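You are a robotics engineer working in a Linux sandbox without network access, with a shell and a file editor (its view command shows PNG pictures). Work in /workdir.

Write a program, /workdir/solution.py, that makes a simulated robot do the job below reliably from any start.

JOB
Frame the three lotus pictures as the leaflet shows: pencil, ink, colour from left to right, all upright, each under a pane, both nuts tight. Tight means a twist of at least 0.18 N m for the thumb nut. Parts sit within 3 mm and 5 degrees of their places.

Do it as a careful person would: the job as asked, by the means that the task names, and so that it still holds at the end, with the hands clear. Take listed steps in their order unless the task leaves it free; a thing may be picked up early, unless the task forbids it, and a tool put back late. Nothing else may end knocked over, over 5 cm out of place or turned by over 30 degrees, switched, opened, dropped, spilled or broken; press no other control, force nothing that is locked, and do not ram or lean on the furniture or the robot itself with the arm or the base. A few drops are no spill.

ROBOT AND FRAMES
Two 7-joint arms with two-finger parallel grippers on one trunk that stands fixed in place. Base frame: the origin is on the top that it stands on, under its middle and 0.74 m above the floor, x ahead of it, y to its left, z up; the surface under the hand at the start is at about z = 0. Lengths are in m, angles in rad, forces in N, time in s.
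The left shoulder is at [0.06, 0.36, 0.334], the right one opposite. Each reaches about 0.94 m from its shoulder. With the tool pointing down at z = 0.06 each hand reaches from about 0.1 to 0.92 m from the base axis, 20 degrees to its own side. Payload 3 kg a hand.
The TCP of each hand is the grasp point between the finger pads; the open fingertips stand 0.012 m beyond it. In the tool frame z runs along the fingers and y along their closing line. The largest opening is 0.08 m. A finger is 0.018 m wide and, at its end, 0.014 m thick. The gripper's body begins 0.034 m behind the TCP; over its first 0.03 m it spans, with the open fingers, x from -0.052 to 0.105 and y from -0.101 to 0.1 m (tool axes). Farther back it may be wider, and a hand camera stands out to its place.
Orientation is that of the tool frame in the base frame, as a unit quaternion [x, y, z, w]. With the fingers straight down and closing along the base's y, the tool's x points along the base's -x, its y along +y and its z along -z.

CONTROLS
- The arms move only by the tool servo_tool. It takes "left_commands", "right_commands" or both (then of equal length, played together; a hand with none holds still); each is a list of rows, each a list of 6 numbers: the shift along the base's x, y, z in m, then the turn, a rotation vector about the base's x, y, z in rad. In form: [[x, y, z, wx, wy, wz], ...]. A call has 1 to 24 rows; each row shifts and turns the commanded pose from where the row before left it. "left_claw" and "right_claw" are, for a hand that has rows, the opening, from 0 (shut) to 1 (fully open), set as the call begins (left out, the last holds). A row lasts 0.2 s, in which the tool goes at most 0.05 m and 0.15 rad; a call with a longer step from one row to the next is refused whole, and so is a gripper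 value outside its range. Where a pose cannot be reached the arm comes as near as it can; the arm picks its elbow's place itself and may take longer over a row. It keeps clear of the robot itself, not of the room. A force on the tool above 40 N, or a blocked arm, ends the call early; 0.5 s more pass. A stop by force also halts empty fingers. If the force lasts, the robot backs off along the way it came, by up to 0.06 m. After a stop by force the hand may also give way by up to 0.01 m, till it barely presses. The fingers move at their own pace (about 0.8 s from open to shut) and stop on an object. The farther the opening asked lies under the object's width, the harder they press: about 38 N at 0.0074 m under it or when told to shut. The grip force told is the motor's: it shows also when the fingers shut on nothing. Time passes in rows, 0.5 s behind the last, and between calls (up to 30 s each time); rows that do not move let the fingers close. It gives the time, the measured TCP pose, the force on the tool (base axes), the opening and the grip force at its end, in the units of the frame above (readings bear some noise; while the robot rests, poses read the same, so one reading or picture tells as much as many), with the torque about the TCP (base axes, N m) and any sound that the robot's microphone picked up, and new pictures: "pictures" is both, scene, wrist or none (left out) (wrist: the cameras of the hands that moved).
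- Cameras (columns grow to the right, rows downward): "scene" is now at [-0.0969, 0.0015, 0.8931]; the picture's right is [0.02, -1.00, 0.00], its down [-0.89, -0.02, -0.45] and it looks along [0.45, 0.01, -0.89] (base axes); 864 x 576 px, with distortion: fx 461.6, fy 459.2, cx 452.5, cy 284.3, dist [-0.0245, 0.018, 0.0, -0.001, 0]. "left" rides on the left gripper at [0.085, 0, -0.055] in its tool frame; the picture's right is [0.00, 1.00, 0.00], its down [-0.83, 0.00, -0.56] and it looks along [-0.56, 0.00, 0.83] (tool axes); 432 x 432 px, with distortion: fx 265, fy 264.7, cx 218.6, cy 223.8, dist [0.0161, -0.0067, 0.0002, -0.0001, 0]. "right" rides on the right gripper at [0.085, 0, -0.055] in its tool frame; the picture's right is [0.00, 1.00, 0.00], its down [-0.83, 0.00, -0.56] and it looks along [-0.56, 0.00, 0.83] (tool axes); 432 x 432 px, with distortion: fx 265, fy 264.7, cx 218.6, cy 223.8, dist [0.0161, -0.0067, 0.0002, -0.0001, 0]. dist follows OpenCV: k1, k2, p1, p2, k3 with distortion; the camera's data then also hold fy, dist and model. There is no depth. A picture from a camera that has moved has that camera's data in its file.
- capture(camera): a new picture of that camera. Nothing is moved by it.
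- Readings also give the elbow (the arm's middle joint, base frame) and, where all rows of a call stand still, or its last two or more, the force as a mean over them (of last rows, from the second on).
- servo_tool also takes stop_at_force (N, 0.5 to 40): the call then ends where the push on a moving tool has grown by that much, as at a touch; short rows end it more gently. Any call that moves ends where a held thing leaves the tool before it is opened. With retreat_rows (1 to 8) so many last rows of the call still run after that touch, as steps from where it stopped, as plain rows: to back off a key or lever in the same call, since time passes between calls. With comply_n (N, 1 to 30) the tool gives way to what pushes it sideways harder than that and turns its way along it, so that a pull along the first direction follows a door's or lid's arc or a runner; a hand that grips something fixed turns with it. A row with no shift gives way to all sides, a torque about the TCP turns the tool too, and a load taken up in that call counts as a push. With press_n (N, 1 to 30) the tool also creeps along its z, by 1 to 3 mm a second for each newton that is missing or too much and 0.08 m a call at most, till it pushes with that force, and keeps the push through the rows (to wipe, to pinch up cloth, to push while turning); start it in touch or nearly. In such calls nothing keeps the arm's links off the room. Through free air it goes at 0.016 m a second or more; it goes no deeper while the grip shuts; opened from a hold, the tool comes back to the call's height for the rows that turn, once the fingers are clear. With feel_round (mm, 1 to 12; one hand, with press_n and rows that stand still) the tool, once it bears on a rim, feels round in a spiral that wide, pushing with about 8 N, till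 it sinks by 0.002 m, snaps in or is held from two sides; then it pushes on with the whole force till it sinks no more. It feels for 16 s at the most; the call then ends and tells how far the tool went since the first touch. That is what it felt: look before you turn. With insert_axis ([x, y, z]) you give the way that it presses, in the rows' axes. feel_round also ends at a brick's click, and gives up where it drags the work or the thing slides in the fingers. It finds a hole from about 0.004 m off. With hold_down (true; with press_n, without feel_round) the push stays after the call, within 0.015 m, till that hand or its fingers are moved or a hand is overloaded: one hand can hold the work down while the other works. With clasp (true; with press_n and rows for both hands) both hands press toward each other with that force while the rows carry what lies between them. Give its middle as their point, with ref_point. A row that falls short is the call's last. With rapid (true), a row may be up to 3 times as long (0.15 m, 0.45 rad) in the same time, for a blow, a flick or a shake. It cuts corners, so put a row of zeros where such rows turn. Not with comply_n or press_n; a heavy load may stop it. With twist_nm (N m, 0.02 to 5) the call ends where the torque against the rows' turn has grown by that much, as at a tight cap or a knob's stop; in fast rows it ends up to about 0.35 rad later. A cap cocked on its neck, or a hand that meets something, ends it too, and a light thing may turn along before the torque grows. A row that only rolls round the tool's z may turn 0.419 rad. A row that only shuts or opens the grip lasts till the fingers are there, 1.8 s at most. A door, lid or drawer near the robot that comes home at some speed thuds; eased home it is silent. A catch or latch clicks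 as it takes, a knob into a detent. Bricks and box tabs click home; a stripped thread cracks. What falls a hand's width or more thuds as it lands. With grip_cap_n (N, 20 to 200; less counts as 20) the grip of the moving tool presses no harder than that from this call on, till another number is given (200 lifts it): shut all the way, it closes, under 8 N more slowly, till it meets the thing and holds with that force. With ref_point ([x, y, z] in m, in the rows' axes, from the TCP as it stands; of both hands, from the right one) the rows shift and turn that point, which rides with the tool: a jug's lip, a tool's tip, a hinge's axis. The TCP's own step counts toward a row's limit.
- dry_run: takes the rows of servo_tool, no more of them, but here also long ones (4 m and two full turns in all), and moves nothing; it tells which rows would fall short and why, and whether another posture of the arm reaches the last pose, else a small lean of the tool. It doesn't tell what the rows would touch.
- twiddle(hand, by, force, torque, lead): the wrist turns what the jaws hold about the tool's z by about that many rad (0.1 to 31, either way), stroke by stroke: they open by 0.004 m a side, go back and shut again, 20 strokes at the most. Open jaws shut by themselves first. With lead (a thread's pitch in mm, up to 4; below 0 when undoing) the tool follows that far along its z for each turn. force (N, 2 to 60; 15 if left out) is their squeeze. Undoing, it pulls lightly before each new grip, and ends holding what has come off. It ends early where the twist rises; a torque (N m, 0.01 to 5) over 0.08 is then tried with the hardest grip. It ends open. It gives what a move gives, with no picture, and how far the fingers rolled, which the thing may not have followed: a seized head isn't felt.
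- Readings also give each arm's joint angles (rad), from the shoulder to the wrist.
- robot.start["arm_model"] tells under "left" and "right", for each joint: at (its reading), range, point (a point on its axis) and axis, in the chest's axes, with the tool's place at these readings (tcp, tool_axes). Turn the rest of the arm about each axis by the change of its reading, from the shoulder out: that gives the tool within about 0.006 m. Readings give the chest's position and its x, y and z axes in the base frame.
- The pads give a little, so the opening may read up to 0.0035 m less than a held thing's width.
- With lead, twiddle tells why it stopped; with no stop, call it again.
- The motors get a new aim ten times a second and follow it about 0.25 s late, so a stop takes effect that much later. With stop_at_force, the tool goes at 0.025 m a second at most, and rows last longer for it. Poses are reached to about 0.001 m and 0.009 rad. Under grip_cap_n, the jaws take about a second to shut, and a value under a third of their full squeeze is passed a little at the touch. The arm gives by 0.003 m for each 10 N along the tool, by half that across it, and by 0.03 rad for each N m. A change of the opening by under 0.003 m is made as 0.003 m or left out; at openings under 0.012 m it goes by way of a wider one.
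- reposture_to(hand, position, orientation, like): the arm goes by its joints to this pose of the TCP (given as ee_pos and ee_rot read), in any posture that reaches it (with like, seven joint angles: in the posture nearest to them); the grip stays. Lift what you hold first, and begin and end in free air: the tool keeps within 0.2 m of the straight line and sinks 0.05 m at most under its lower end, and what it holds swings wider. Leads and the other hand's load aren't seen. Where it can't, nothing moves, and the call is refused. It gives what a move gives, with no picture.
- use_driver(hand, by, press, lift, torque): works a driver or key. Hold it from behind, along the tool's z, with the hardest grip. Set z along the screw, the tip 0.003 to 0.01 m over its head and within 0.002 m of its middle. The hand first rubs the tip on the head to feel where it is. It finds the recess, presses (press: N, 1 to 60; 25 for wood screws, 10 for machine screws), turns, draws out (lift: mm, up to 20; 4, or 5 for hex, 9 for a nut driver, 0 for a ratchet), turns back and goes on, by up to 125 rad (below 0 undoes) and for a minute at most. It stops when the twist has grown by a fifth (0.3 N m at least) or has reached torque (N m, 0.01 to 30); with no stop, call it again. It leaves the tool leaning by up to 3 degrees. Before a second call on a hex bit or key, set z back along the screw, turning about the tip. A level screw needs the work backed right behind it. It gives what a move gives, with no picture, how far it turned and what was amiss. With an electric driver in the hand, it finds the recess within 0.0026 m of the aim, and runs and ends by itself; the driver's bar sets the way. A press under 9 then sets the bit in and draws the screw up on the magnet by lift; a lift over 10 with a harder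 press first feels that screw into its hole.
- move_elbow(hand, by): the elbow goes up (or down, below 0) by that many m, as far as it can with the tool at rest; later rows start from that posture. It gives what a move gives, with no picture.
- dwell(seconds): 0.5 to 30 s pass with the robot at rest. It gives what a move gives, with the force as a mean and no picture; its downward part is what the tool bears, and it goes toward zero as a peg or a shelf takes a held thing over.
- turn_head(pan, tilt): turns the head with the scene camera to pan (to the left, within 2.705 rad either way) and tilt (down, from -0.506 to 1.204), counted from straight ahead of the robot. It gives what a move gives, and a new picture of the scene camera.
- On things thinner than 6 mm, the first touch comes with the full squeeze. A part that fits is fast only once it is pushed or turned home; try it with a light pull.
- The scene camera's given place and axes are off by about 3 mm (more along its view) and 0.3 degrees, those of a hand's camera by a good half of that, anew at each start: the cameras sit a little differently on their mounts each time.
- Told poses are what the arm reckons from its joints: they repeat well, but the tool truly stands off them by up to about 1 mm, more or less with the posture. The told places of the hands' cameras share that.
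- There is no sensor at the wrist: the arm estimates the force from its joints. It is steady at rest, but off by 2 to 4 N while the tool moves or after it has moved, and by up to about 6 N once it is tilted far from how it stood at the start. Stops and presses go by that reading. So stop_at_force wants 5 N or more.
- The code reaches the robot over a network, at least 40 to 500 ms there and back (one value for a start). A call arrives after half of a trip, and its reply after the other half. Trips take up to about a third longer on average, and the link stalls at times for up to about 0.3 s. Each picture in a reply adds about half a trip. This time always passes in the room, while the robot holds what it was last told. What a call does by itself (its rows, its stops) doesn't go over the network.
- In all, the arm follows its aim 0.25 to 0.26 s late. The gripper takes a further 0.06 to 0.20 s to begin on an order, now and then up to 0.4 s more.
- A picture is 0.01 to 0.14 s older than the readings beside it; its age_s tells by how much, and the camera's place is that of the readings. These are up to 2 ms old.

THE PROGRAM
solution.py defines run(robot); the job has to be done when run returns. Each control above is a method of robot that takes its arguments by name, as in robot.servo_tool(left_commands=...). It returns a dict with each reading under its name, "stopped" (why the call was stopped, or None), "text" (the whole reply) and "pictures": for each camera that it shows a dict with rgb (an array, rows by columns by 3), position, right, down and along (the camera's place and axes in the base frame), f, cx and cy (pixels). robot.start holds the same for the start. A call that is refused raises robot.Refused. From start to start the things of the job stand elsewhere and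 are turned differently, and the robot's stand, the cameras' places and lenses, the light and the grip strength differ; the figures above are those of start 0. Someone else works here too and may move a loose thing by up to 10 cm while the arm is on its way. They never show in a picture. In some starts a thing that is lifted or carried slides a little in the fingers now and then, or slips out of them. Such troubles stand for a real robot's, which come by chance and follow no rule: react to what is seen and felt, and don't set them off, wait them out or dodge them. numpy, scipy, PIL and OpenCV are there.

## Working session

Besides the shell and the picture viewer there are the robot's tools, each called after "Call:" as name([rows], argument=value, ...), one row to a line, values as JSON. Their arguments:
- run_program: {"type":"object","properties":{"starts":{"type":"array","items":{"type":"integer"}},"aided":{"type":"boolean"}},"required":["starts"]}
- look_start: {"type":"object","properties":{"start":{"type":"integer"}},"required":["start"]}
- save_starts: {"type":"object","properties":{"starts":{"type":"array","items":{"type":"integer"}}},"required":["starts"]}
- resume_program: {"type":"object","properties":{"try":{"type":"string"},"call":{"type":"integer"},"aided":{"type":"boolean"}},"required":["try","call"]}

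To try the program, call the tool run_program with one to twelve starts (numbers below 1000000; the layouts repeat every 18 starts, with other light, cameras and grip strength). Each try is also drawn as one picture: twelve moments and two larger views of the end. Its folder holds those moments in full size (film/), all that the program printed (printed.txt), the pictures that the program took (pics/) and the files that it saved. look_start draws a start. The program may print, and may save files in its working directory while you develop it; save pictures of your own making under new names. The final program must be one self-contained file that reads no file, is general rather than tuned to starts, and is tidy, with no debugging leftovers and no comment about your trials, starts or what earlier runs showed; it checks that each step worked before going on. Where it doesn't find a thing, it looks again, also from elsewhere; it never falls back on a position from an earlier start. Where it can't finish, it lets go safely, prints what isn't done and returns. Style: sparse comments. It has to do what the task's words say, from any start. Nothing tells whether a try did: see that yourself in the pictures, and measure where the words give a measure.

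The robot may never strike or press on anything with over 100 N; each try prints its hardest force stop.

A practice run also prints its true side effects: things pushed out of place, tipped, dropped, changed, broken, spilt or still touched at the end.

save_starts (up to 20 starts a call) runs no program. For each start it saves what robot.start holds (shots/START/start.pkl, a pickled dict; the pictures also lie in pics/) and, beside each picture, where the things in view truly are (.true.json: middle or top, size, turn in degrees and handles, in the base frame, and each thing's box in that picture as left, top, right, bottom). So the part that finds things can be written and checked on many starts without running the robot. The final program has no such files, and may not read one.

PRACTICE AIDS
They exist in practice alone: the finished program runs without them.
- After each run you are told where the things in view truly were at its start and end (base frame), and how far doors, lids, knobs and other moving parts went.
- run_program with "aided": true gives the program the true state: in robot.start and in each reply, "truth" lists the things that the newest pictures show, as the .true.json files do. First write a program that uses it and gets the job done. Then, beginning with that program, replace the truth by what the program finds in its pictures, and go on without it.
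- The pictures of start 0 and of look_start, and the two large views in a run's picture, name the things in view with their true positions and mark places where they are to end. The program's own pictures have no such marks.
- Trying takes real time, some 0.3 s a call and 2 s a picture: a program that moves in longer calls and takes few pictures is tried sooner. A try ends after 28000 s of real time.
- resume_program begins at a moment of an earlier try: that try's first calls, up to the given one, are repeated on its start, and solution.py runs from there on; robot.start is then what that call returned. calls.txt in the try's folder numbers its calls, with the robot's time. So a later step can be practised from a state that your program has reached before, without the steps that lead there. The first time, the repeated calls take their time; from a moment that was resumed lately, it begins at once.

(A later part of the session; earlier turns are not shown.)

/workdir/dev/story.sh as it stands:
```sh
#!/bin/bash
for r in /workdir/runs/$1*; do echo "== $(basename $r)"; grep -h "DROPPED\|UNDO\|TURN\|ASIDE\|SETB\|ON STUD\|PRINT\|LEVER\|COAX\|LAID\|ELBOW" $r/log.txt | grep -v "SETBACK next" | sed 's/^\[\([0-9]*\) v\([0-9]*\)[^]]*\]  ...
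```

Call:
run_program(starts=[59,78,79,80,81,82,83,84,85,86,87,88])

```text
start 59: the program ran to its end; ended at 1042 s after 486 calls; force stops 0; side effects: none; picture: runs/056_start59/film.png
truly, at the start (base frame, m): frame back middle [0.187, 0.049, 0.029], turned -72.0 degrees; pencil picture middle [0.392, 0.245, 0.017], turned -92.0 degrees; acrylic pane middle [0.378, -0.185, 0.017], turned -92.0 degrees; ink picture middle [0.265, 0.354, 0.017], turned -92.0 degrees; acrylic pane middle [0.244, -0.286, 0.017], turned -92.0 degrees; colour picture middle [0.262, 0.249, 0.017], turned -92.0 degrees; acrylic pane middle [0.248, -0.181, 0.017], turned -92.0 degrees; frame front middle [0.42, 0.029, 0.02], turned -92.0 degrees; thumb nut middle [0.323, 0.426, 0.015], turned 93.0 degrees; thumb nut middle [0.392, -0.252, 0.015], turned -30.0 degrees; framing leaflet middle [0.625, 0.03, 0.133], turned -90.0 degrees; framing board middle [0.34, 0.031, 0.008], turned -92.0 degrees
truly, at the end (base frame, m): frame back middle [0.256, 0.033, 0.029], turned -94.0 degrees; pencil picture middle [0.262, 0.114, 0.022], turned -94.0 degrees; acrylic pane middle [0.261, 0.114, 0.026], turned -94.0 degrees; ink picture middle [0.256, 0.034, 0.022], turned -94.0 degrees; acrylic pane middle [0.251, -0.046, 0.026], turned -94.0 degrees; colour picture middle [0.25, -0.046, 0.022], turned -94.0 degrees; acrylic pane middle [0.256, 0.034, 0.026], turned -94.0 degrees; frame front middle [0.256, 0.034, 0.032], turned -94.0 degrees; thumb nut middle [0.265, 0.165, 0.044], turned 82.0 degrees; thumb nut middle [0.246, -0.098, 0.044], turned -44.0 degrees
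['The pictures are framed.']

start 78: the program ran to its end; ended at 949 s after 445 calls; force stops 0; side effects: none; picture: runs/056_start78/film.png
truly, at the start (base frame, m): frame back middle [0.27, -0.07, 0.029], turned -90.0 degrees; pencil picture middle [0.4, 0.145, 0.017], turned -90.0 degrees; acrylic pane middle [0.4, -0.285, 0.017], turned -90.0 degrees; ink picture middle [0.27, 0.25, 0.017], turned -90.0 degrees; acrylic pane middle [0.27, -0.39, 0.017], turned -90.0 degrees; colour picture middle [0.27, 0.145, 0.017], turned -90.0 degrees; acrylic pane middle [0.27, -0.285, 0.017], turned -90.0 degrees; frame front middle [0.435, -0.07, 0.02], turned -90.0 degrees; thumb nut middle [0.313, 0.337, 0.011], turned 26.0 degrees; thumb nut middle [0.408, -0.36, 0.015], turned 71.0 degrees; framing leaflet middle [0.625, -0.07, 0.133], turned -90.0 degrees; framing board middle [0.355, -0.07, 0.008], turned -90.0 degrees
truly, at the end (base frame, m): frame back middle [0.271, -0.066, 0.029], turned -90.0 degrees; pencil picture middle [0.271, 0.015, 0.022], turned -90.0 degrees; acrylic pane middle [0.271, 0.015, 0.026], turned -90.0 degrees; ink picture middle [0.271, -0.066, 0.022], turned -90.0 degrees; acrylic pane middle [0.271, -0.146, 0.026], turned -90.0 degrees; colour picture middle [0.271, -0.146, 0.022], turned -90.0 degrees; acrylic pane middle [0.271, -0.066, 0.026], turned -90.0 degrees; frame front middle [0.27, -0.065, 0.032], turned -90.0 degrees; thumb nut middle [0.271, 0.066, 0.044], turned 36.0 degrees; thumb nut middle [0.27, -0.198, 0.044], turned 50.0 degrees
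['The pictures are framed.']

start 79: the program ran to its end; ended at 1196 s after 556 calls; force stops 0; side effects: none; picture: runs/056_start79/film.png
truly, at the start (base frame, m): frame back middle [0.212, 0.092, 0.029], turned 128.0 degrees; pencil picture middle [0.4, 0.295, 0.017], turned -90.0 degrees; acrylic pane middle [0.4, -0.135, 0.017], turned -90.0 degrees; ink picture middle [0.27, 0.4, 0.017], turned -90.0 degrees; acrylic pane middle [0.27, -0.24, 0.017], turned -90.0 degrees; colour picture middle [0.27, 0.295, 0.017], turned -90.0 degrees; acrylic pane middle [0.27, -0.135, 0.017], turned -90.0 degrees; frame front middle [0.435, 0.08, 0.02], turned -90.0 degrees; thumb nut middle [0.373, 0.389, 0.015], turned -2.0 degrees; thumb nut middle [0.376, -0.203, 0.015], turned -38.0 degrees; framing leaflet middle [0.625, 0.08, 0.133], turned -90.0 degrees
truly, at the end (base frame, m): frame back middle [0.27, 0.074, 0.029], turned 89.0 degrees; pencil picture middle [0.272, 0.153, 0.022], turned -91.0 degrees; acrylic pane middle [0.272, 0.153, 0.026], turned -91.0 degrees; ink picture middle [0.271, 0.074, 0.022], turned -91.0 degrees; acrylic pane middle [0.269, -0.007, 0.026], turned -91.0 degrees; colour picture middle [0.27, -0.007, 0.022], turned -91.0 degrees; acrylic pane middle [0.27, 0.074, 0.026], turned -91.0 degrees; frame front middle [0.27, 0.074, 0.032], turned -91.0 degrees; thumb nut middle [0.272, 0.206, 0.044], turned -22.0 degrees; thumb nut middle [0.268, -0.058, 0.044], turned -55.0 degrees
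['The pictures are framed.']

start 80: the program ran to its end; ended at 1069 s after 515 calls; force stops 0; side effects: none; picture: runs/056_start80/film.png
truly, at the start (base frame, m): frame back middle [0.182, 0.037, 0.029], turned -96.0 degrees; pencil picture middle [0.384, 0.252, 0.017], turned -92.0 degrees; acrylic pane middle [0.371, -0.178, 0.017], turned -92.0 degrees; ink picture middle [0.258, 0.361, 0.017], turned -92.0 degrees; acrylic pane middle [0.238, -0.279, 0.017], turned -92.0 degrees; colour picture middle [0.254, 0.256, 0.017], turned -92.0 degrees; acrylic pane middle [0.241, -0.174, 0.017], turned -92.0 degrees; frame front middle [0.413, 0.036, 0.02], turned -92.0 degrees; thumb nut middle [0.425, 0.42, 0.015], turned 117.0 degrees; thumb nut middle [0.404, -0.29, 0.015], turned -105.0 degrees; framing leaflet middle [0.631, 0.011, 0.133], turned -90.0 degrees; framing board middle [0.333, 0.038, 0.008], turned -92.0 degrees
truly, at the end (base frame, m): frame back middle [0.241, 0.044, 0.029], turned -89.0 degrees; pencil picture middle [0.239, 0.125, 0.022], turned -89.0 degrees; acrylic pane middle [0.239, 0.124, 0.026], turned -89.0 degrees; ink picture middle [0.241, 0.045, 0.022], turned -88.0 degrees; acrylic pane middle [0.244, -0.035, 0.026], turned -88.0 degrees; colour picture middle [0.244, -0.035, 0.022], turned -89.0 degrees; acrylic pane middle [0.241, 0.044, 0.026], turned -89.0 degrees; frame front middle [0.242, 0.044, 0.032], turned -89.0 degrees; thumb nut middle [0.238, 0.176, 0.044], turned 101.0 degrees; thumb nut middle [0.245, -0.088, 0.044], turned 141.0 degrees
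['The pictures are framed.']

start 81: the program ran to its end; ended at 1166 s after 505 calls; force stops 0; side effects: none; picture: runs/056_start81/film.png
truly, at the start (base frame, m): frame back middle [0.181, -0.095, 0.029], turned -82.0 degrees; pencil picture middle [0.366, 0.136, 0.017], turned -87.0 degrees; acrylic pane middle [0.389, -0.294, 0.017], turned -87.0 degrees; ink picture middle [0.23, 0.234, 0.017], turned -87.0 degrees; acrylic pane middle [0.264, -0.405, 0.017], turned -87.0 degrees; colour picture middle [0.236, 0.129, 0.017], turned -87.0 degrees; acrylic pane middle [0.259, -0.301, 0.017], turned -87.0 degrees; frame front middle [0.412, -0.077, 0.02], turned -87.0 degrees; thumb nut middle [0.309, 0.343, 0.007], turned -60.0 degrees; thumb nut middle [0.343, -0.46, 0.015], turned 65.0 degrees; framing leaflet middle [0.633, -0.048, 0.133], turned -90.0 degrees; framing board middle [0.332, -0.081, 0.008], turned -87.0 degrees; painting t-shirt middle [0.218, -0.826, 0.026], its own corners (two of the hem, then the upper outer ends) [[0.235, -0.834, 0.001], [0.201, -0.775, 0.001], [0.179, -0.739, 0.005], [0.284, -0.899, 0.001]], the middle of its top edge [0.217, -0.711, 0.001], 24% lying open
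truly, at the end (base frame, m): frame back middle [0.251, -0.076, 0.029], turned -87.0 degrees; pencil picture middle [0.248, 0.004, 0.022], turned -87.0 degrees; acrylic pane middle [0.247, 0.004, 0.026], turned -87.0 degrees; ink picture middle [0.252, -0.076, 0.022], turned -87.0 degrees; acrylic pane middle [0.255, -0.156, 0.026], turned -87.0 degrees; colour picture middle [0.255, -0.156, 0.022], turned -88.0 degrees; acrylic pane middle [0.251, -0.076, 0.026], turned -87.0 degrees; frame front middle [0.251, -0.075, 0.032], turned -87.0 degrees; thumb nut middle [0.245, 0.056, 0.044], turned -78.0 degrees; thumb nut middle [0.257, -0.208, 0.044], turned 55.0 degrees
['The pictures are framed.']

start 82: the program ran to its end; ended at 1124 s after 506 calls; force stops 0; side effects: none; picture: runs/056_start82/film.png
truly, at the start (base frame, m): frame back middle [0.207, 0.062, 0.029], turned 83.0 degrees; pencil picture middle [0.393, 0.295, 0.017], turned -90.0 degrees; acrylic pane middle [0.395, -0.135, 0.017], turned -90.0 degrees; ink picture middle [0.263, 0.4, 0.017], turned -90.0 degrees; acrylic pane middle [0.265, -0.24, 0.017], turned -90.0 degrees; colour picture middle [0.263, 0.295, 0.017], turned -90.0 degrees; acrylic pane middle [0.265, -0.135, 0.017], turned -90.0 degrees; frame front middle [0.429, 0.08, 0.02], turned -90.0 degrees; thumb nut middle [0.428, 0.442, 0.015], turned 81.0 degrees; thumb nut middle [0.395, -0.287, 0.015], turned -40.0 degrees; framing leaflet middle [0.626, 0.081, 0.133], turned -91.0 degrees; framing board middle [0.349, 0.08, 0.008], turned -90.0 degrees
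truly, at the end (base frame, m): frame back middle [0.265, 0.075, 0.029], turned 90.0 degrees; pencil picture middle [0.265, 0.156, 0.022], turned -90.0 degrees; acrylic pane middle [0.265, 0.155, 0.026], turned -90.0 degrees; ink picture middle [0.265, 0.076, 0.022], turned -90.0 degrees; acrylic pane middle [0.265, -0.005, 0.026], turned -90.0 degrees; colour picture middle [0.265, -0.004, 0.022], turned -90.0 degrees; acrylic pane middle [0.265, 0.075, 0.026], turned -90.0 degrees; frame front middle [0.264, 0.075, 0.032], turned -90.0 degrees; thumb nut middle [0.265, 0.207, 0.044], turned 51.0 degrees; thumb nut middle [0.264, -0.057, 0.044], turned -57.0 degrees
['The pictures are framed.']

start 83: the program ran to its end; ended at 1146 s after 498 calls; force stops 0; side effects: none; picture: runs/056_start83/film.png
truly, at the start (base frame, m): frame back middle [0.236, 0.033, 0.029], turned -87.0 degrees; pencil picture middle [0.356, 0.254, 0.017], turned -87.0 degrees; acrylic pane middle [0.376, -0.176, 0.017], turned -87.0 degrees; ink picture middle [0.222, 0.353, 0.017], turned -87.0 degrees; acrylic pane middle [0.25, -0.286, 0.017], turned -87.0 degrees; colour picture middle [0.227, 0.248, 0.017], turned -87.0 degrees; acrylic pane middle [0.246, -0.181, 0.017], turned -87.0 degrees; frame front middle [0.401, 0.041, 0.02], turned -87.0 degrees; thumb nut middle [0.376, 0.406, 0.015], turned 28.0 degrees; thumb nut middle [0.356, -0.261, 0.015], turned -88.0 degrees; framing leaflet middle [0.629, -0.017, 0.133], turned -92.0 degrees; framing board middle [0.321, 0.037, 0.008], turned -87.0 degrees
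truly, at the end (base frame, m): frame back middle [0.236, 0.032, 0.029], turned -88.0 degrees; pencil picture middle [0.233, 0.113, 0.022], turned -88.0 degrees; acrylic pane middle [0.233, 0.113, 0.026], turned -88.0 degrees; ink picture middle [0.236, 0.033, 0.022], turned -88.0 degrees; acrylic pane middle [0.239, -0.048, 0.026], turned -88.0 degrees; colour picture middle [0.239, -0.047, 0.022], turned -88.0 degrees; acrylic pane middle [0.236, 0.033, 0.026], turned -88.0 degrees; frame front middle [0.235, 0.033, 0.032], turned -88.0 degrees; thumb nut middle [0.231, 0.164, 0.044], turned 13.0 degrees; thumb nut middle [0.24, -0.1, 0.044], turned -107.0 degrees
['The pictures are framed.']

start 84: the program ran to its end; ended at 1213 s after 480 calls; force stops 0; side effects: none; picture: runs/056_start84/film.png
truly, at the start (base frame, m): frame back middle [0.266, 0.035, 0.029], turned -90.0 degrees; pencil picture middle [0.396, 0.25, 0.017], turned -90.0 degrees; acrylic pane middle [0.397, -0.18, 0.017], turned -90.0 degrees; ink picture middle [0.265, 0.355, 0.017], turned -90.0 degrees; acrylic pane middle [0.268, -0.285, 0.017], turned -90.0 degrees; colour picture middle [0.266, 0.25, 0.017], turned -90.0 degrees; acrylic pane middle [0.267, -0.18, 0.017], turned -90.0 degrees; frame front middle [0.431, 0.035, 0.02], turned -90.0 degrees; thumb nut middle [0.358, 0.336, 0.015], turned 6.0 degrees; thumb nut middle [0.392, -0.239, 0.015], turned -34.0 degrees; framing leaflet middle [0.63, 0.026, 0.133], turned -91.0 degrees; framing board middle [0.351, 0.035, 0.008], turned -90.0 degrees
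truly, at the end (base frame, m): frame back middle [0.267, 0.027, 0.029], turned -91.0 degrees; pencil picture middle [0.269, 0.107, 0.022], turned -91.0 degrees; acrylic pane middle [0.269, 0.107, 0.026], turned -91.0 degrees; ink picture middle [0.268, 0.027, 0.022], turned -91.0 degrees; acrylic pane middle [0.266, -0.053, 0.026], turned -91.0 degrees; colour picture middle [0.266, -0.053, 0.022], turned -91.0 degrees; acrylic pane middle [0.267, 0.027, 0.026], turned -91.0 degrees; frame front middle [0.268, 0.027, 0.032], turned -91.0 degrees; thumb nut middle [0.27, 0.159, 0.044], turned -10.0 degrees; thumb nut middle [0.265, -0.105, 0.044], turned -52.0 degrees
['The pictures are framed.']

start 85: the program ran to its end; ended at 1130 s after 489 calls; force stops 0; side effects: none; picture: runs/056_start85/film.png
truly, at the start (base frame, m): frame back middle [0.266, -0.063, 0.029], turned -90.0 degrees; pencil picture middle [0.396, 0.152, 0.017], turned -90.0 degrees; acrylic pane middle [0.396, -0.278, 0.017], turned -90.0 degrees; ink picture middle [0.266, 0.257, 0.017], turned -90.0 degrees; acrylic pane middle [0.266, -0.383, 0.017], turned -90.0 degrees; colour picture middle [0.266, 0.152, 0.017], turned -90.0 degrees; acrylic pane middle [0.266, -0.278, 0.017], turned -90.0 degrees; frame front middle [0.431, -0.063, 0.02], turned -90.0 degrees; thumb nut middle [0.346, 0.336, 0.015], turned -167.0 degrees; thumb nut middle [0.373, -0.409, 0.015], turned 132.0 degrees; framing leaflet middle [0.631, 0.033, 0.133], turned -89.0 degrees; framing board middle [0.351, -0.063, 0.008], turned -90.0 degrees; painting t-shirt middle [0.218, -0.826, 0.026], its own corners (two of the hem, then the upper outer ends) [[0.235, -0.834, 0.001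], [0.201, -0.775, 0.001], [0.179, -0.739, 0.005], [0.284, -0.899, 0.001]], the middle of its top edge [0.217, -0.711, 0.001], 24% lying open
truly, at the end (base frame, m): frame back middle [0.268, -0.053, 0.029], turned -90.0 degrees; pencil picture middle [0.268, 0.026, 0.022], turned -90.0 degrees; acrylic pane middle [0.268, 0.027, 0.026], turned -90.0 degrees; ink picture middle [0.268, -0.054, 0.022], turned -90.0 degrees; acrylic pane middle [0.269, -0.133, 0.026], turned -90.0 degrees; colour picture middle [0.268, -0.133, 0.022], turned -90.0 degrees; acrylic pane middle [0.268, -0.053, 0.025], turned -90.0 degrees; frame front middle [0.268, -0.054, 0.032], turned -90.0 degrees; thumb nut middle [0.267, 0.079, 0.044], turned -172.0 degrees; thumb nut middle [0.269, -0.185, 0.044], turned 117.0 degrees
['The pictures are framed.']

start 86: the program ran to its end; ended at 1245 s after 499 calls; force stops 0; side effects: none; picture: runs/056_start86/film.png
truly, at the start (base frame, m): frame back middle [0.251, 0.075, 0.029], turned -90.0 degrees; pencil picture middle [0.382, 0.29, 0.017], turned -90.0 degrees; acrylic pane middle [0.38, -0.14, 0.017], turned -90.0 degrees; ink picture middle [0.253, 0.395, 0.017], turned -90.0 degrees; acrylic pane middle [0.25, -0.245, 0.017], turned -90.0 degrees; colour picture middle [0.252, 0.29, 0.017], turned -90.0 degrees; acrylic pane middle [0.25, -0.14, 0.017], turned -90.0 degrees; frame front middle [0.416, 0.075, 0.02], turned -90.0 degrees; thumb nut middle [0.34, 0.381, 0.015], turned -155.0 degrees; thumb nut middle [0.419, -0.199, 0.015], turned -176.0 degrees; framing leaflet middle [0.626, 0.111, 0.133], turned -88.0 degrees; framing board middle [0.336, 0.075, 0.008], turned -90.0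 degrees
truly, at the end (base frame, m): frame back middle [0.251, 0.073, 0.029], turned -92.0 degrees; pencil picture middle [0.254, 0.153, 0.022], turned -92.0 degrees; acrylic pane middle [0.253, 0.153, 0.026], turned -92.0 degrees; ink picture middle [0.251, 0.073, 0.022], turned -92.0 degrees; acrylic pane middle [0.249, -0.007, 0.026], turned -92.0 degrees; colour picture middle [0.249, -0.007, 0.022], turned -92.0 degrees; acrylic pane middle [0.252, 0.073, 0.026], turned -92.0 degrees; frame front middle [0.252, 0.073, 0.032], turned -92.0 degrees; thumb nut middle [0.255, 0.205, 0.044], turned -174.0 degrees; thumb nut middle [0.247, -0.059, 0.044], turned 167.0 degrees; framing leaflet middle [0.626, 0.111, 0.133], turned -88.0 degrees
['The pictures are framed.']

start 87: the program ran to its end; ended at 1242 s after 533 calls; force stops 0; side effects: none; picture: runs/056_start87/film.png
truly, at the start (base frame, m): frame back middle [0.224, 0.036, 0.029], turned -108.0 degrees; pencil picture middle [0.387, 0.244, 0.017], turned -90.0 degrees; acrylic pane middle [0.39, -0.186, 0.017], turned -90.0 degrees; ink picture middle [0.257, 0.348, 0.017], turned -90.0 degrees; acrylic pane middle [0.261, -0.292, 0.017], turned -90.0 degrees; colour picture middle [0.257, 0.243, 0.017], turned -90.0 degrees; acrylic pane middle [0.26, -0.187, 0.017], turned -90.0 degrees; frame front middle [0.424, 0.029, 0.02], turned -90.0 degrees; thumb nut middle [0.337, 0.346, 0.015], turned 49.0 degrees; thumb nut middle [0.429, -0.278, 0.015], turned 143.0 degrees; framing leaflet middle [0.625, 0.032, 0.133], turned -90.0 degrees; framing board middle [0.344, 0.028, 0.008], turned -90.0 degrees
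truly, at the end (base frame, m): frame back middle [0.26, 0.02, 0.029], turned -90.0 degrees; pencil picture middle [0.26, 0.101, 0.022], turned -90.0 degrees; acrylic pane middle [0.26, 0.1, 0.026], turned -90.0 degrees; ink picture middle [0.26, 0.021, 0.022], turned -90.0 degrees; acrylic pane middle [0.26, -0.059, 0.026], turned -90.0 degrees; colour picture middle [0.26, -0.059, 0.022], turned -90.0 degrees; acrylic pane middle [0.26, 0.02, 0.026], turned -90.0 degrees; frame front middle [0.26, 0.021, 0.032], turned -90.0 degrees; thumb nut middle [0.26, 0.152, 0.044], turned 25.0 degrees; thumb nut middle [0.259, -0.112, 0.044], turned 129.0 degrees
['The pictures are framed.']

start 88: the program ran to its end; ended at 1094 s after 527 calls; force stops 0; side effects: none; picture: runs/056_start88/film.png
truly, at the start (base frame, m): frame back middle [0.235, 0.037, 0.029], turned -90.0 degrees; pencil picture middle [0.367, 0.25, 0.017], turned -90.0 degrees; acrylic pane middle [0.363, -0.18, 0.017], turned -90.0 degrees; ink picture middle [0.237, 0.357, 0.017], turned -90.0 degrees; acrylic pane middle [0.232, -0.283, 0.017], turned -90.0 degrees; colour picture middle [0.237, 0.252, 0.017], turned -90.0 degrees; acrylic pane middle [0.233, -0.178, 0.017], turned -90.0 degrees; frame front middle [0.4, 0.035, 0.02], turned -90.0 degrees; thumb nut middle [0.333, 0.422, 0.015], turned -63.0 degrees; thumb nut middle [0.32, -0.296, 0.015], turned -153.0 degrees; framing leaflet middle [0.608, 0.049, 0.133], turned -91.0 degrees; framing board middle [0.32, 0.036, 0.008], turned -90.0 degrees
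truly, at the end (base frame, m): frame back middle [0.232, 0.033, 0.029], turned -92.0 degrees; pencil picture middle [0.236, 0.114, 0.022], turned -93.0 degrees; acrylic pane middle [0.236, 0.113, 0.026], turned -92.0 degrees; ink picture middle [0.233, 0.034, 0.022], turned -92.0 degrees; acrylic pane middle [0.229, -0.046, 0.026], turned -92.0 degrees; colour picture middle [0.23, -0.046, 0.022], turned -93.0 degrees; acrylic pane middle [0.233, 0.033, 0.026], turned -93.0 degrees; frame front middle [0.232, 0.033, 0.032], turned -92.0 degrees; thumb nut middle [0.238, 0.165, 0.044], turned -82.0 degrees; thumb nut middle [0.227, -0.099, 0.044], turned -162.0 degrees
['The pictures are framed.']
```

```bash
cd /workdir && ls && wc -l src/* && cat build.py && dev/story.sh 056 | head -150
```

```text
build.py
dev
pics
runs
shots
solution.py
src
src_old2
src_old3
src_old4
src_old5
src_old6
src_old7
start0
   65 src/05_dev.py
   86 src/10_head.py
  143 src/20_parts.py
  251 src/30_view.py
  200 src/40_arm.py
  300 src/50_bench.py
  490 src/60_job.py
 1535 total
import glob,sys
final='final' in sys.argv
fs=[f for f in sorted(glob.glob('/workdir/src/[0-9]*.py')) if not(final and 'dev' in f)]+[a for a in sys.argv[1:] if a.endswith('.py')]
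s='\n\n'.join(open(f).read() for f in fs)
if final: s=''.join(l for l in s.splitlines(True) if not l.rstrip().endswith('# DEV'))
open('/workdir/solution.py','w').write(s); compile(s,'solution.py','exec'); print(len(s.splitlines()),'lines')
== 056_start59
ELBOW ELBOW ELBOW ELBOW ELBOW ELBOW ASIDE back LAID pencil picture LAID ink picture LAID colour picture LAID pencil pane LAID ink pane LAID colour pane ASIDE nut 

== 056_start78
LAID pencil picture LAID ink picture LAID colour picture LAID pencil pane LAID ink pane LAID colour pane ASIDE nut ASIDE nut 

== 056_start79
ASIDE back slip@81 LAID pencil picture LAID ink picture LAID colour picture slip@201 slip@221 LAID pencil pane LAID ink pane LAID colour pane ASIDE nut slip@399 ASIDE nut 

== 056_start80
ASIDE back LAID pencil picture LAID ink picture slip@154 LAID colour picture <183v31 pane is not where it was> LAID pencil pane LAID ink pane LAID colour pane ASIDE nut slip@365 ASIDE nut 

== 056_start81
ASIDE back LAID pencil picture LAID ink picture LAID colour picture LAID pencil pane LAID ink pane LAID colour pane ASIDE nut ASIDE nut 

== 056_start82
ASIDE back LAID pencil picture LAID ink picture LAID colour picture LAID pencil pane LAID ink pane LAID colour pane ASIDE nut <348v47 nut is not where it was> ASIDE nut 

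== 056_start83
LAID pencil picture LAID ink picture slip@136 LAID colour picture slip@194 LAID pencil pane LAID ink pane LAID colour pane ASIDE nut 

== 056_start84
LAID pencil picture LAID ink picture LAID colour picture LAID pencil pane LAID ink pane LAID colour pane ASIDE nut ASIDE nut 

== 056_start85
slip@57 LEVER LAID pencil picture LAID ink picture LAID colour picture LAID pencil pane LAID ink pane LAID colour pane ASIDE nut ASIDE nut 

== 056_start86
LAID pencil picture LAID ink picture LAID colour picture LAID pencil pane LAID ink pane LAID colour pane ASIDE nut ASIDE nut <400v53 nut is not where it was> 

== 056_start87
ASIDE back LAID pencil picture LAID ink picture LAID colour picture LAID pencil pane LAID ink pane LAID colour pane ASIDE nut <364v51 right hand did not arrive (out of reach)> 

== 056_start88
LAID pencil picture LAID ink picture LAID colour picture LAID pencil pane LAID ink pane LAID colour pane ASIDE nut ASIDE nut ASIDE nut 
```

```bash
cd /workdir && cp -r src src_old8 && python build.py final && sed -n 1,480p solution.py
```

```text
1443 lines
"""Frames three lotus pictures: pictures, panes, frame front, two thumb nuts."""
from collections import Counter
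from contextlib import suppress
from dataclasses import dataclass, replace
from functools import cache, cached_property, partial
from itertools import cycle, islice, product

import cv2
import numpy as np
from scipy.ndimage import gaussian_filter1d, maximum_filter1d
from scipy.optimize import least_squares, linprog
from scipy.spatial.transform import Rotation

inv, norm = np.linalg.inv, np.linalg.norm


# ---------------------------------------------------------------- poses

def pose(p=(0, 0, 0), w=(0, 0, 0)):
    T = np.eye(4)
    T[:3, :3] = cv2.Rodrigues(np.array(w, float))[0]
    T[:3, 3] = p
    return T


def flat(x=0.0, y=0.0, z=0.0, yaw=0.0):
    return pose((x, y, z), (0, 0, yaw))


def from_six(v):
    return pose(v[:3], v[3:6])


def rotvec(T):
    return Rotation.from_matrix(T[:3, :3]).as_rotvec()


def six(T):
    return np.r_[T[:3, 3], rotvec(T)]


def between(A, B):
    """Shift and turn, in base axes, that lead from pose A to pose B."""
    return np.r_[B[:3, 3] - A[:3, 3], rotvec(B @ inv(A))]


def moved(T, step):
    out = pose(w=step[3:]) @ T
    out[:3, 3] = T[:3, 3] + step[:3]
    return out


def apply(T, points):
    return np.asarray(points, float) @ T[:3, :3].T + T[:3, 3]


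def raised(T, dz):
    return flat(z=dz) @ T


def at_least(T, height):
    return raised(T, max(0, height - T[2, 3]))


def yaw_of(T):
    return float(np.arctan2(-T[0, 1], T[1, 1]))


def tilt_of(T):
    return float(np.arccos(np.clip(T[2, 2], -1, 1)))


def level(T, z=None):
    return flat(T[0, 3], T[1, 3], T[2, 3] if z is None else z, yaw_of(T))


def apart(A, B):
    return float(norm(A[:2, 3] - B[:2, 3]))


def grid(xs, ys, zs):
    return np.stack(np.meshgrid(xs, ys, zs), -1).reshape(-1, 3)


def wrap(angle, period=2 * np.pi):
    return (angle + period / 2) % period - period / 2


# ---------------------------------------------------------------- the kit
# A part's frame sits in the middle of its top face: x up the picture, y to its left.

BOARD_TOP, RIB_TOP = 0.008, 0.015
BACK_REST, FRONT_REST = -0.085, 0.08  # along the board's x: its bare field and its long ribs
SHEET_RESTS = [(x, s * y) for x, y in ((0.045, 0.215), (-0.085, 0.215), (-0.085, 0.32)) for s in (1, -1)]
POCKET_Y = {"pencil": 0.08, "ink": 0.0, "colour": -0.08}
POCKET_HALF, POCKET_DEPTH, WALL, FINGER_GAP = (0.0408, 0.0283), 0.007, 0.003, 0.016
FRAME_HALF, WINDOW_HALF, SHEET_HALF = (0.0625, 0.15), (0.036, 0.0235), (0.04, 0.0275)
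SUN = (0.022, -0.011)
STUD_Y, STUD_RADIUS, STUD_LENGTH = 0.132, 0.003, 0.022
THREAD_LENGTH, THREAD_PITCH_MM = 0.006, 1.0

# Weights on the logarithms of red, green and blue.
LIGHT, RED, GREEN, BLUE, YELLOW = (0, 1, 0), (1, -1, 0), (-1, 1, 0), (-1, 0, 1), (0, 1, -1)
PAPER, BRASS, GILT = (-0.4, 0, 1), (0.3, 0.7, -1), (-0.3, 1, -0.4)


def outline(corners, sign=1, depth=0.0, z=0.0, step=0.006, trim=0.001):
    """Edge pieces round an anticlockwise polygon.

    A row holds middle (3), half length (3), outward normal (3), the sign of
    inside minus outside, and the depth of the side face below.
    """
    rows = []
    for a, b in zip(corners, corners[1:] + corners[:1]):
        a, b = np.array([*a, z]), np.array([*b, z])
        along, length = (b - a) / norm(b - a), norm(b - a) - 2 * trim
        n = max(1, round(length / step))
        for i in range(n):
            middle = a + along * (trim + length * (i + 0.5) / n)
            rows.append([*middle, *(along * length / n / 2), along[1], -along[0], 0, sign, depth])
    return np.array(rows)


def oblong(hx, hy, y=0.0, **style):
    return outline([(hx, y - hy), (hx, y + hy), (-hx, y + hy), (-hx, y - hy)], **style)


def circle(radius, n, x=0.0, y=0.0, sign=1, depth=0.0, z=0.0):
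    angles = np.arange(n) * 2 * np.pi / n
    half = radius * 1.2 / n
    return np.array([[x + radius * c, y + radius * s, z, -s * half, c * half, 0, c, s, 0, sign, depth]
                     for c, s in zip(np.cos(angles), np.sin(angles))])


def pocket_walls(filled=(), grow=0.0, **style):
    """Edges of the pockets' walls, without the inner ones of the pockets named."""
    ix, iy = np.array(POCKET_HALF) - grow
    ox, oy = np.array(POCKET_HALF) + WALL + grow
    g = FINGER_GAP
    bracket = [(g, -oy), (ox, -oy), (ox, oy), (g, oy), (g, iy), (ix, iy), (ix, -iy), (g, -iy)]
    edges = np.vstack([outline([(s * a, y + s * b) for a, b in bracket], **style)
                       for y in POCKET_Y.values() for s in (1, -1)])
    for name in filled:
        edges = edges[(abs(edges[:, :2] - [0, POCKET_Y[name]]) > [ix + 1e-4, iy + 1e-4]).any(1)]
    return edges


def mirrored(*blocks):
    return [(a, b, *rest) for x, y, *rest in blocks for a in {x, -x} for b in {y, -y}]


@dataclass(eq=False)
class Kind:
    name: str
    half: tuple
    thick: float
    top: float           # height of the top face where the part is laid out
    blocks: list         # its shape: (x, y, half x, half y, top)
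    rough: list          # (colour weights, least contrast, edges) for the search
    colour: tuple = None  # colour weights and edges for the fit
    edges: np.ndarray = None
    solid: bool = False  # side faces look like the top, so the silhouette counts

    @property
    def sheet(self):
        return self.half == SHEET_HALF

    @property
    def nut(self):
        return self.name == "nut"

    @property
    def round(self):
        return self.half[0] == self.half[1]


@dataclass(eq=False)
class Part:
    kind: Kind
    T: np.ndarray
    name: str = ""

    def depth(self, points, margin=0.0):
        """How far each point lies under the top of whatever of the part is within margin of it."""
        local, blocks = apply(inv(self.T), points)[:, None], np.array(self.kind.blocks)
        beside = abs(local[..., :2] - blocks[:, :2])
        beside = norm(beside, axis=2) - blocks[:, 2] if self.kind.round else (beside - blocks[:, 2:4]).max(2)
        return np.where(beside < margin, blocks[:, 4] - local[..., 2], -1).max(1)

    def covers(self, T, margin=0.0):
        return bool((abs(apply(inv(self.T), T[:3, 3])[:2]) < np.array(self.kind.half) + margin).all())


def back_holding(pictures, panes):
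    """The frame back with pictures and panes in these pockets."""
    rough = [(LIGHT, 0.15, pocket_walls(pictures, 0.0012, step=0.02)), (RED, 0.1, oblong(*FRAME_HALF, step=0.02))]
    blocks = mirrored((0, 0, *FRAME_HALF, -POCKET_DEPTH), (0.0517, 0, 0.0108, 0.15, 0), (0, 0.137, 0.0625, 0.013, 0),
                      (0, STUD_Y, STUD_RADIUS, STUD_RADIUS, STUD_LENGTH),
                      *[(0.03, y, 0.014, WALL / 2, 0) for y in (0.0298, 0.0502, 0.1098)])
    blocks += [(0, POCKET_Y[name], *SHEET_HALF, 0 if name in panes else -0.003) for name in pictures]
    colour, outer_only = (YELLOW, ()) if len(panes) == len(POCKET_Y) else (LIGHT, POCKET_Y)
    return Kind("back", FRAME_HALF, 0.019, BOARD_TOP + 0.019, blocks, rough,
                colour, pocket_walls(outer_only, depth=POCKET_DEPTH))


BOARD = Kind("board", (0.16, 0.4), BOARD_TOP, BOARD_TOP,
             [(0, 0, 0.16, 0.4, 0), (0, 0, 2, 2, -BOARD_TOP)]
             + [(FRONT_REST, y, 0.056, 0.005, RIB_TOP - BOARD_TOP) for y in (-0.116, -0.04, 0.04, 0.116)]
             + [(x + dx, y, 0.003, 0.017, RIB_TOP - BOARD_TOP) for x, y in SHEET_RESTS for dx in (0.025, -0.025)],
             [(BLUE, 0.06, oblong(0.16, 0.4, step=0.02))])
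LEAFLET = Kind("leaflet", (0.2, 0.3), 0, 0, [(0, 0, 0.2, 0.3, 0)], [])
BACK = back_holding((), ())
FRONT = Kind("front", FRAME_HALF, 0.010, RIB_TOP + 0.010,
             mirrored((0.0492, 0, 0.0133, 0.15, 0), (0, 0.04, 0.04, 0.0165, 0), (0, 0.1267, 0.04, 0.0233, 0)),
             [(RED, 0.1, np.vstack([oblong(*FRAME_HALF, step=0.02)]
                                   + [oblong(*WINDOW_HALF, y, sign=-1, step=0.012) for y in POCKET_Y.values()]))],
             GILT, np.vstack([circle(0.0022, 8, s * 0.047, i * 0.015) for s in (1, -1) for i in range(-9, 10)]))
CLOSED_TOP = BACK.top + FRONT.thick
PICTURE = Kind("picture", SHEET_HALF, 0.004, RIB_TOP + 0.004, [(0, 0, *SHEET_HALF, 0)],
               [(PAPER, 0.15, oblong(*SHEET_HALF, step=0.008))], PAPER, oblong(*SHEET_HALF, depth=0.004))
PANE = Kind("pane", SHEET_HALF, 0.003, RIB_TOP + 0.003, [(0, 0, *SHEET_HALF, 0)],
            [(GREEN, 0.04, oblong(*SHEET_HALF, step=0.005))], GREEN, oblong(*SHEET_HALF, depth=0.003), True)
NUT_HOLE = circle(STUD_RADIUS, 16, sign=-1)
NUT_PROFILE = [(-0.0045, -0.012), (0.0045, -0.012), (0.0045, -0.0075), (0.0085, -0.0075),
               (0.0085, 0.0075), (0.0045, 0.0075), (0.0045, 0.012), (-0.0045, 0.012)]
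NUT = Kind("nut", (0.013, 0.013), 0.013, BOARD_TOP + 0.013, [(0, 0, 0.013, 0.013, 0)],
           [(BRASS, 0.25, circle(0.013, 24, z=-0.0045))],
           BRASS, np.vstack([circle(0.0127, 36, depth=0.009), NUT_HOLE]), True)
NUT_ON_HEAD = replace(NUT, edges=np.vstack([circle(0.0127, 36, depth=0.009, z=-0.004), NUT_HOLE]))
NUT_ON_RIM = Kind("nut", (0.0085, 0.0125), 0.025, BOARD_TOP + 0.025, [(0, 0, 0.0085, 0.0125, 0)],
                  [(BRASS, 0.2, outline(NUT_PROFILE, z=-0.0125, step=0.003))])


# ---------------------------------------------------------------- seeing

CELL = 0.002
RESTING = [0.005, 0.005, 2e-4, 1e-3, 1e-3, 0.05]  # spread of a pose that lies level at a known height
LEAST_SUPPORT, SURE_SUPPORT = 0.65, 0.85  # share of a part's edges that a picture bears out
PANE_TINT, PANE_OPACITY, PANE_COLOUR = 0.1, 0.22, (0.57, 0.68, 0.68)  # the colour is relative to paper


class View:
    """One picture with the pose of its camera."""

    def __init__(self, picture, mount_error=np.eye(4)):
        self.lens = picture
        self.rgb = picture["rgb"].astype(np.float32)
        self.log = np.log(self.rgb + 12)
        u, _, vt = np.linalg.svd(np.array([picture[k] for k in ("right", "down", "along")], float).T)
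        self.told = pose(picture["position"])
        self.told[:3, :3] = u @ vt
        self.T = self.told @ mount_error
        self.free = np.zeros(self.rgb.shape[:2], np.uint8)
        self.free[2:-2, 2:-2] = 1

    @cached_property
    def tint(self):
        """Green over red. Burnt-out wood counts like the brightest wood that is not."""
        tint, red = self.log @ np.float32(GREEN), self.rgb[..., 0]
        bright = tint[(red > 235) & (red < 250)]
        return np.where(red < 250, tint, np.minimum(tint, np.percentile(bright, 30))) if bright.size else tint

    def project(self, points):
        lens = self.lens
        q = (np.asarray(points, float) - self.T[:3, 3]) @ self.T[:3, :3]
        depth = np.maximum(q[..., 2], 1e-3)
        x, y = q[..., 0] / depth, q[..., 1] / depth
        r = np.minimum(x * x + y * y, 2.5)
        k1, k2, p1, p2, k3 = lens.get("dist", np.zeros(5))
        gain = 1 + r * (k1 + r * (k2 + r * k3))
        u = x * gain + 2 * p1 * x * y + p2 * (r + 2 * x * x)
        v = y * gain + 2 * p2 * x * y + p1 * (r + 2 * y * y)
        return np.stack([lens["f"] * u + lens["cx"], lens.get("fy", lens["f"]) * v + lens["cy"]], -1)

    def hide(self, points):
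        pixels = np.clip(self.project(points), -3000, 3000).round().astype(np.int32)
        cv2.fillConvexPoly(self.free, cv2.convexHull(pixels), 0)

    def sample(self, image, pixels):
        pixels = pixels.astype(np.float32)
        return (cv2.remap(image, pixels, None, cv2.INTER_LINEAR, borderMode=cv2.BORDER_REPLICATE),
                cv2.remap(self.free, pixels, None, cv2.INTER_NEAREST) > 0)

    def plan(self, T, hx, hy, cell=CELL):
        """Log colours on the xy plane of T, indexed [x, y], and where they are in sight."""
        nx, ny = round(hx / cell), round(hy / cell)
        x, y = np.meshgrid(np.arange(-nx, nx + 1) * cell, np.arange(-ny, ny + 1) * cell, indexing="ij")
        blur = 0.4 * cell * self.lens["f"] / norm(self.T[:3, 3] - T[:3, 3])
        image = cv2.GaussianBlur(self.log, (0, 0), blur) if blur > 0.5 else self.log
        return self.sample(image, self.project(apply(T, np.stack([x, y, 0 * x], -1))))

    def search(self, kind, around, span, turn=np.pi, count=1):
        """Best matches of a part in the plane of a pose and within span of it, as (score, pose)."""
        radius = norm(kind.half)
        pad = int(radius / CELL) + 8
        colours, seen = self.plan(around, span[0] + pad * CELL, span[1] + pad * CELL)
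        seen = cv2.erode(seen.astype(np.float32), np.ones((3, 3), np.uint8))
        nx, ny = seen.shape[0] - 2 * pad, seen.shape[1] - 2 * pad
        sight = apply(inv(around), self.T[:3, 3])
        layers = []
        for weights, contrast, edges in kind.rough:
            gx, gy = np.gradient(cv2.GaussianBlur(colours @ np.float32(weights), (0, 0), 0.8))
            scale = seen / np.sqrt(gx * gx + gy * gy + (contrast / 3) ** 2)
            layers.append((gx * scale, gy * scale, edges))
        step = min(0.004 / radius, 0.1)
        n = 0 if kind.round else int(np.ceil(min(turn, np.pi / 2) / step))
        best, best_yaw = np.full((nx, ny), -1, np.float32), np.zeros((nx, ny))
        total = sum(len(edges) for _, _, edges in layers)
        for yaw in np.arange(-n, n + 1) * step:
            R = flat(yaw=yaw)[:2, :2]
            score, weight = np.zeros((2, nx, ny), np.float32)
            for gx, gy, edges in layers:
                spots = edges[:, :2] @ R.T - edges[:, 2:3] * sight[:2] / sight[2]
                cells = np.clip(np.round(spots / CELL).astype(int) + pad, 0, 2 * pad)
                for (i, j), (a, b) in zip(cells.tolist(), (edges[:, 6:8] @ R.T * edges[:, 9:10]).tolist()):
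                    window = np.s_[i:i + nx, j:j + ny]
                    score -= a * gx[window] + b * gy[window]
                    weight += seen[window]
            score /= np.maximum(weight, 0.6 * total)
            best_yaw[score > best] = yaw
            best = np.maximum(best, score)
        found, r = [], int(min(kind.half) / CELL)
        for _ in range(count):
            i, j = np.unravel_index(best.argmax(), best.shape)
            place = flat((i - nx // 2) * CELL, (j - ny // 2) * CELL, 0, best_yaw[i, j])
            found.append((float(best[i, j]), around @ place))
            best[max(0, i - r):i + r + 1, max(0, j - r):j + r + 1] = -1
        return found

    def find_edges(self, kind, T, reach):
        """Where the picture shows each edge piece, within reach pixels of where T puts it."""
        def pixel(points):
            return self.project(apply(T, points))

        edges = kind.edges
        points = edges[:, :3].copy()
        at = pixel(points)
        along = pixel(points + edges[:, 3:6]) - at
        normal = along[:, ::-1] * [1, -1] / (norm(along, axis=1)[:, None] + 1e-9)
        normal *= np.sign(((pixel(points + 1e-3 * edges[:, 6:9]) - at) * normal).sum(1))[:, None]
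        lower = points - edges[:, 10:11] * [0, 0, 1]
        side = ((pixel(lower) - at) * normal).sum(1)
        merged = (side > 0) & ((side < 2) | kind.solid)
        points[merged] += (lower - points)[merged] * (1 if kind.solid else 0.5)
        at = pixel(points)
        offsets = np.arange(-reach - 2, reach + 2.1, 0.5)
        grid = (at[:, None, None] + np.linspace(-0.85, 0.85, 9)[:, None, None] * along[:, None, None]
                + offsets[:, None] * normal[:, None, None])
        image = self.tint if kind is PANE else self.rgb @ np.float32(kind.colour)
        values, free = self.sample(image, grid.reshape(len(at), -1, 2))
        seen = free.all(1) & ((side <= 0) | merged | (side > 2 * reach))
        profile = values.reshape(len(at), 9, -1).mean(1)
        slope = -2 * edges[:, 9:10] * gaussian_filter1d(profile, 2 if kind is PANE else 1.2, order=1, mode="nearest")
        before, here, after = slope[:, 3:-5], slope[:, 4:-4], slope[:, 5:-3]
        usual = max(np.median(here[seen].max(1)), 1e-6) if seen.any() else 1.0
        merit = np.minimum(here / usual, 1) - 0.25 * (offsets[4:-4] / reach) ** 2
        merit[(here <= before) | (here < after) | (here < 0.3 * usual)] = -1
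        pick = np.arange(len(at)), merit.argmax(1)
        a, b, c = before[pick], here[pick], after[pick]
        shift = offsets[4:-4][pick[1]] + 0.25 * (a - c) / np.minimum(a - 2 * b + c, -1e-9)
        found = seen & (merit[pick] > 0)
        return (points[found], (at + normal * shift[:, None])[found], normal[found]), found, seen

    def misfit(self, T, marks):
        points, at, normal = marks
        return ((self.project(apply(T, points)) - at) * normal).sum(1)

    def fit(self, kind, guess, spread, reaches):
        """Pose that lays the part's edges on those of the picture; spread weighs the guess."""
        T, trust = guess, 1 / np.array(spread) ** 2
        for reach in reaches:
            marks, found, seen = self.find_edges(kind, T, reach)
            for i in range(5):
                error = self.misfit(T, marks)
                J = np.stack([self.misfit(T @ from_six(e), marks) - error for e in np.eye(6) * 1e-5], 1) * 1e5
                weight = 2 / (1 + (error / max(0.8, reach * 0.6 ** i)) ** 2) ** 2
                pull = J.T @ (weight * error) + trust * six(inv(guess) @ T)
                T = T @ from_six(-np.linalg.solve(J.T @ (J * weight[:, None]) + np.diag(trust), pull))
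        close = np.abs(self.misfit(T, marks)) < 1
        facing = kind.edges[:, 6:8] ** 2
        support = facing[found][close].sum(0) / np.maximum(facing[seen].sum(0), 6)
        return Fit(kind, T, float(support.min()), tuple(m[close] for m in marks))

    def best_fit(self, kind, guess, spread, *plans):
        return max((self.fit(kind, guess, spread, reaches) for reaches in plans), key=lambda fit: fit.support)

    def refit(self, kind, T):
        """Fit of a level part that lies within a few millimetres of T."""
        best, steps = Fit(kind, T, 0.0, ()), np.arange(-2, 3) * 0.003
        for shift in sorted(grid(steps, steps, [0]), key=norm):
            fit = self.best_fit(kind, T @ pose(shift), RESTING, (4, 2, 2), (10, 6, 4, 2, 2))
            best = fit if fit.support > best.support else best
            if best.support > 0.8:
                break
        return best

    def guesses(self, kind, T, span):
        """Poses to start a fit from: as known, then nearby, then higher, lower and tilted."""
        yield T
        sight = T[:3, 3] - self.T[:3, 3]
        slopes = (0.4, 0.8) if kind.round else (0.2, 0.45)
        tilts = [(0, 0, 0)] + [(s * np.sin(a), s * np.cos(a), 0) for s in slopes for a in np.arange(8) * np.pi / 4]
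        for tilt in tilts:
            for z in kind.top + np.array([0, 0.012, -0.008, 0.028]):
                around = flat(*(sight * (z - T[2, 3]) / sight[2])) @ level(T) @ pose(w=tilt)
                score, match = self.search(kind, around, (span, span), 0.25)[0]
                if score > 0.4:
                    yield match

    def locate(self, part, board, span=0.02, surely_there=False):
        """Fit of a part that rests near its known pose, or None."""
        def merit(fit):
            return fit.support - 5 * max(0, apart(fit.T, part.T) - 0.02)

        kind, best = part.kind, None
        turn = 1e-4 if kind.round else 0.1
        for guess in self.guesses(kind, part.T, span):
            fit = self.best_fit(kind, guess, [0.01, 0.01, 0.01, 0.15, 0.15, turn], (2, 2, 2), (6, 4, 2, 2))
            least = 0.52 if kind.nut and apart(fit.T, part.T) < 0.0015 else LEAST_SUPPORT  # brass glares
            if fit.support < least or part.name and self.read_picture(fit.T)[0] != part.name:
                continue
            if surely_there or self.plausible(kind, fit.T, leeway=0.16):
                best = max(best or fit, fit, key=merit)
                if merit(best) > SURE_SUPPORT:
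                    break
        if not best or tilt_of(best.T) * max(kind.half) > 0.0015:
            return best
        floor, underside = BOARD_TOP * board.covers(best.T), best.T[2, 3] - kind.thick
        underside, doubt = (max(underside, floor), 0.004) if kind.nut else (underside, 0.002)
        for ground in (floor, RIB_TOP, BACK.top - POCKET_DEPTH, BACK.top, CLOSED_TOP):
            if abs(underside - ground) < doubt:
                return self.fit(kind, level(best.T, ground + kind.thick), [*RESTING[:5], turn], (3, 2, 2))
        return best

    def locate_nut(self, T, board, span):
        """Fit of a nut near T, whichever way up it lies."""
        fit = self.locate(Part(NUT, T), board, span)
        if fit and self.shows_collar(fit.T):
            return self.locate(Part(NUT_ON_HEAD, fit.T), board)
        if fit and fit.support > SURE_SUPPORT:
            return fit
        score, T = max((self.search(NUT_ON_RIM, flat(*T[:2, 3], ground + NUT_ON_RIM.thick, yaw), (span, span))[0]
                        for ground in (BOARD_TOP, CLOSED_TOP) for yaw in (0, np.pi)), key=lambda match: match[0])
        return Fit(NUT_ON_RIM, T, score, ()) if score > 0.8 else fit

    def shows_collar(self, T):
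        """Whether the nut at T has its collar on top, which shades the face round it."""
        rings = [circle(radius, 36)[:, :3] for radius in (0.0067, 0.0091)]
        (inner, outer), _ = self.sample(self.log.mean(2), self.project(apply(T, rings)))
        return np.median(inner - outer) > 0.06

    def plausible(self, kind, T, leeway=0.0):
        """No part lies in the table, a pane only tints what is behind it, and paper stands out."""
        if kind.sheet:
            steps = np.array([-0.006, -0.0045, -0.003, 0.003, 0.0045, 0.006])[:, None, None]
            pixels = self.project(apply(T, kind.edges[:, :3] + steps * kind.edges[:, 6:9]))
            values, free = self.sample(np.dstack([self.tint, self.log @ np.float32([LIGHT, PAPER]).T]), pixels)
            tint, light, paper = (values[:3].mean(0) - values[3:].mean(0))[free.all(0)].T
            tests = (abs(tint - PANE_TINT) < 0.065) & (light > -0.25) & (light < 0.4), paper > 0.4
            tinted, pale = np.sum(tests, 1) / max(len(tint), 1)
            if not (tinted > 0.8 - leeway if kind is PANE else tinted < 0.5 < pale + leeway):
                return False
        return T[2, 3] > kind.thick - 0.005

    def read_picture(self, T):
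        """Which lotus picture lies at T, and its pose with x toward the sun."""
        colours, seen = self.plan(T, 0.035, 0.023, 0.001)
        grey = np.exp(colours.mean(2))
        paper = cv2.morphologyEx(cv2.GaussianBlur(grey, (0, 0), 0.8), cv2.MORPH_CLOSE, np.ones((9, 9)))
        lines = (1 - grey / paper) * seen
        if lines[50:, 33:].sum() > lines[:21, :14].sum():
            T = T @ flat(yaw=np.pi)
        hue, ink = (colours @ np.float32(BLUE))[seen].std(), lines[seen].mean()
        return "colour" if hue > 0.2 else "ink" if ink > 0.034 else "pencil", T


@dataclass
class Fit:
    kind: Kind
    T: np.ndarray
```

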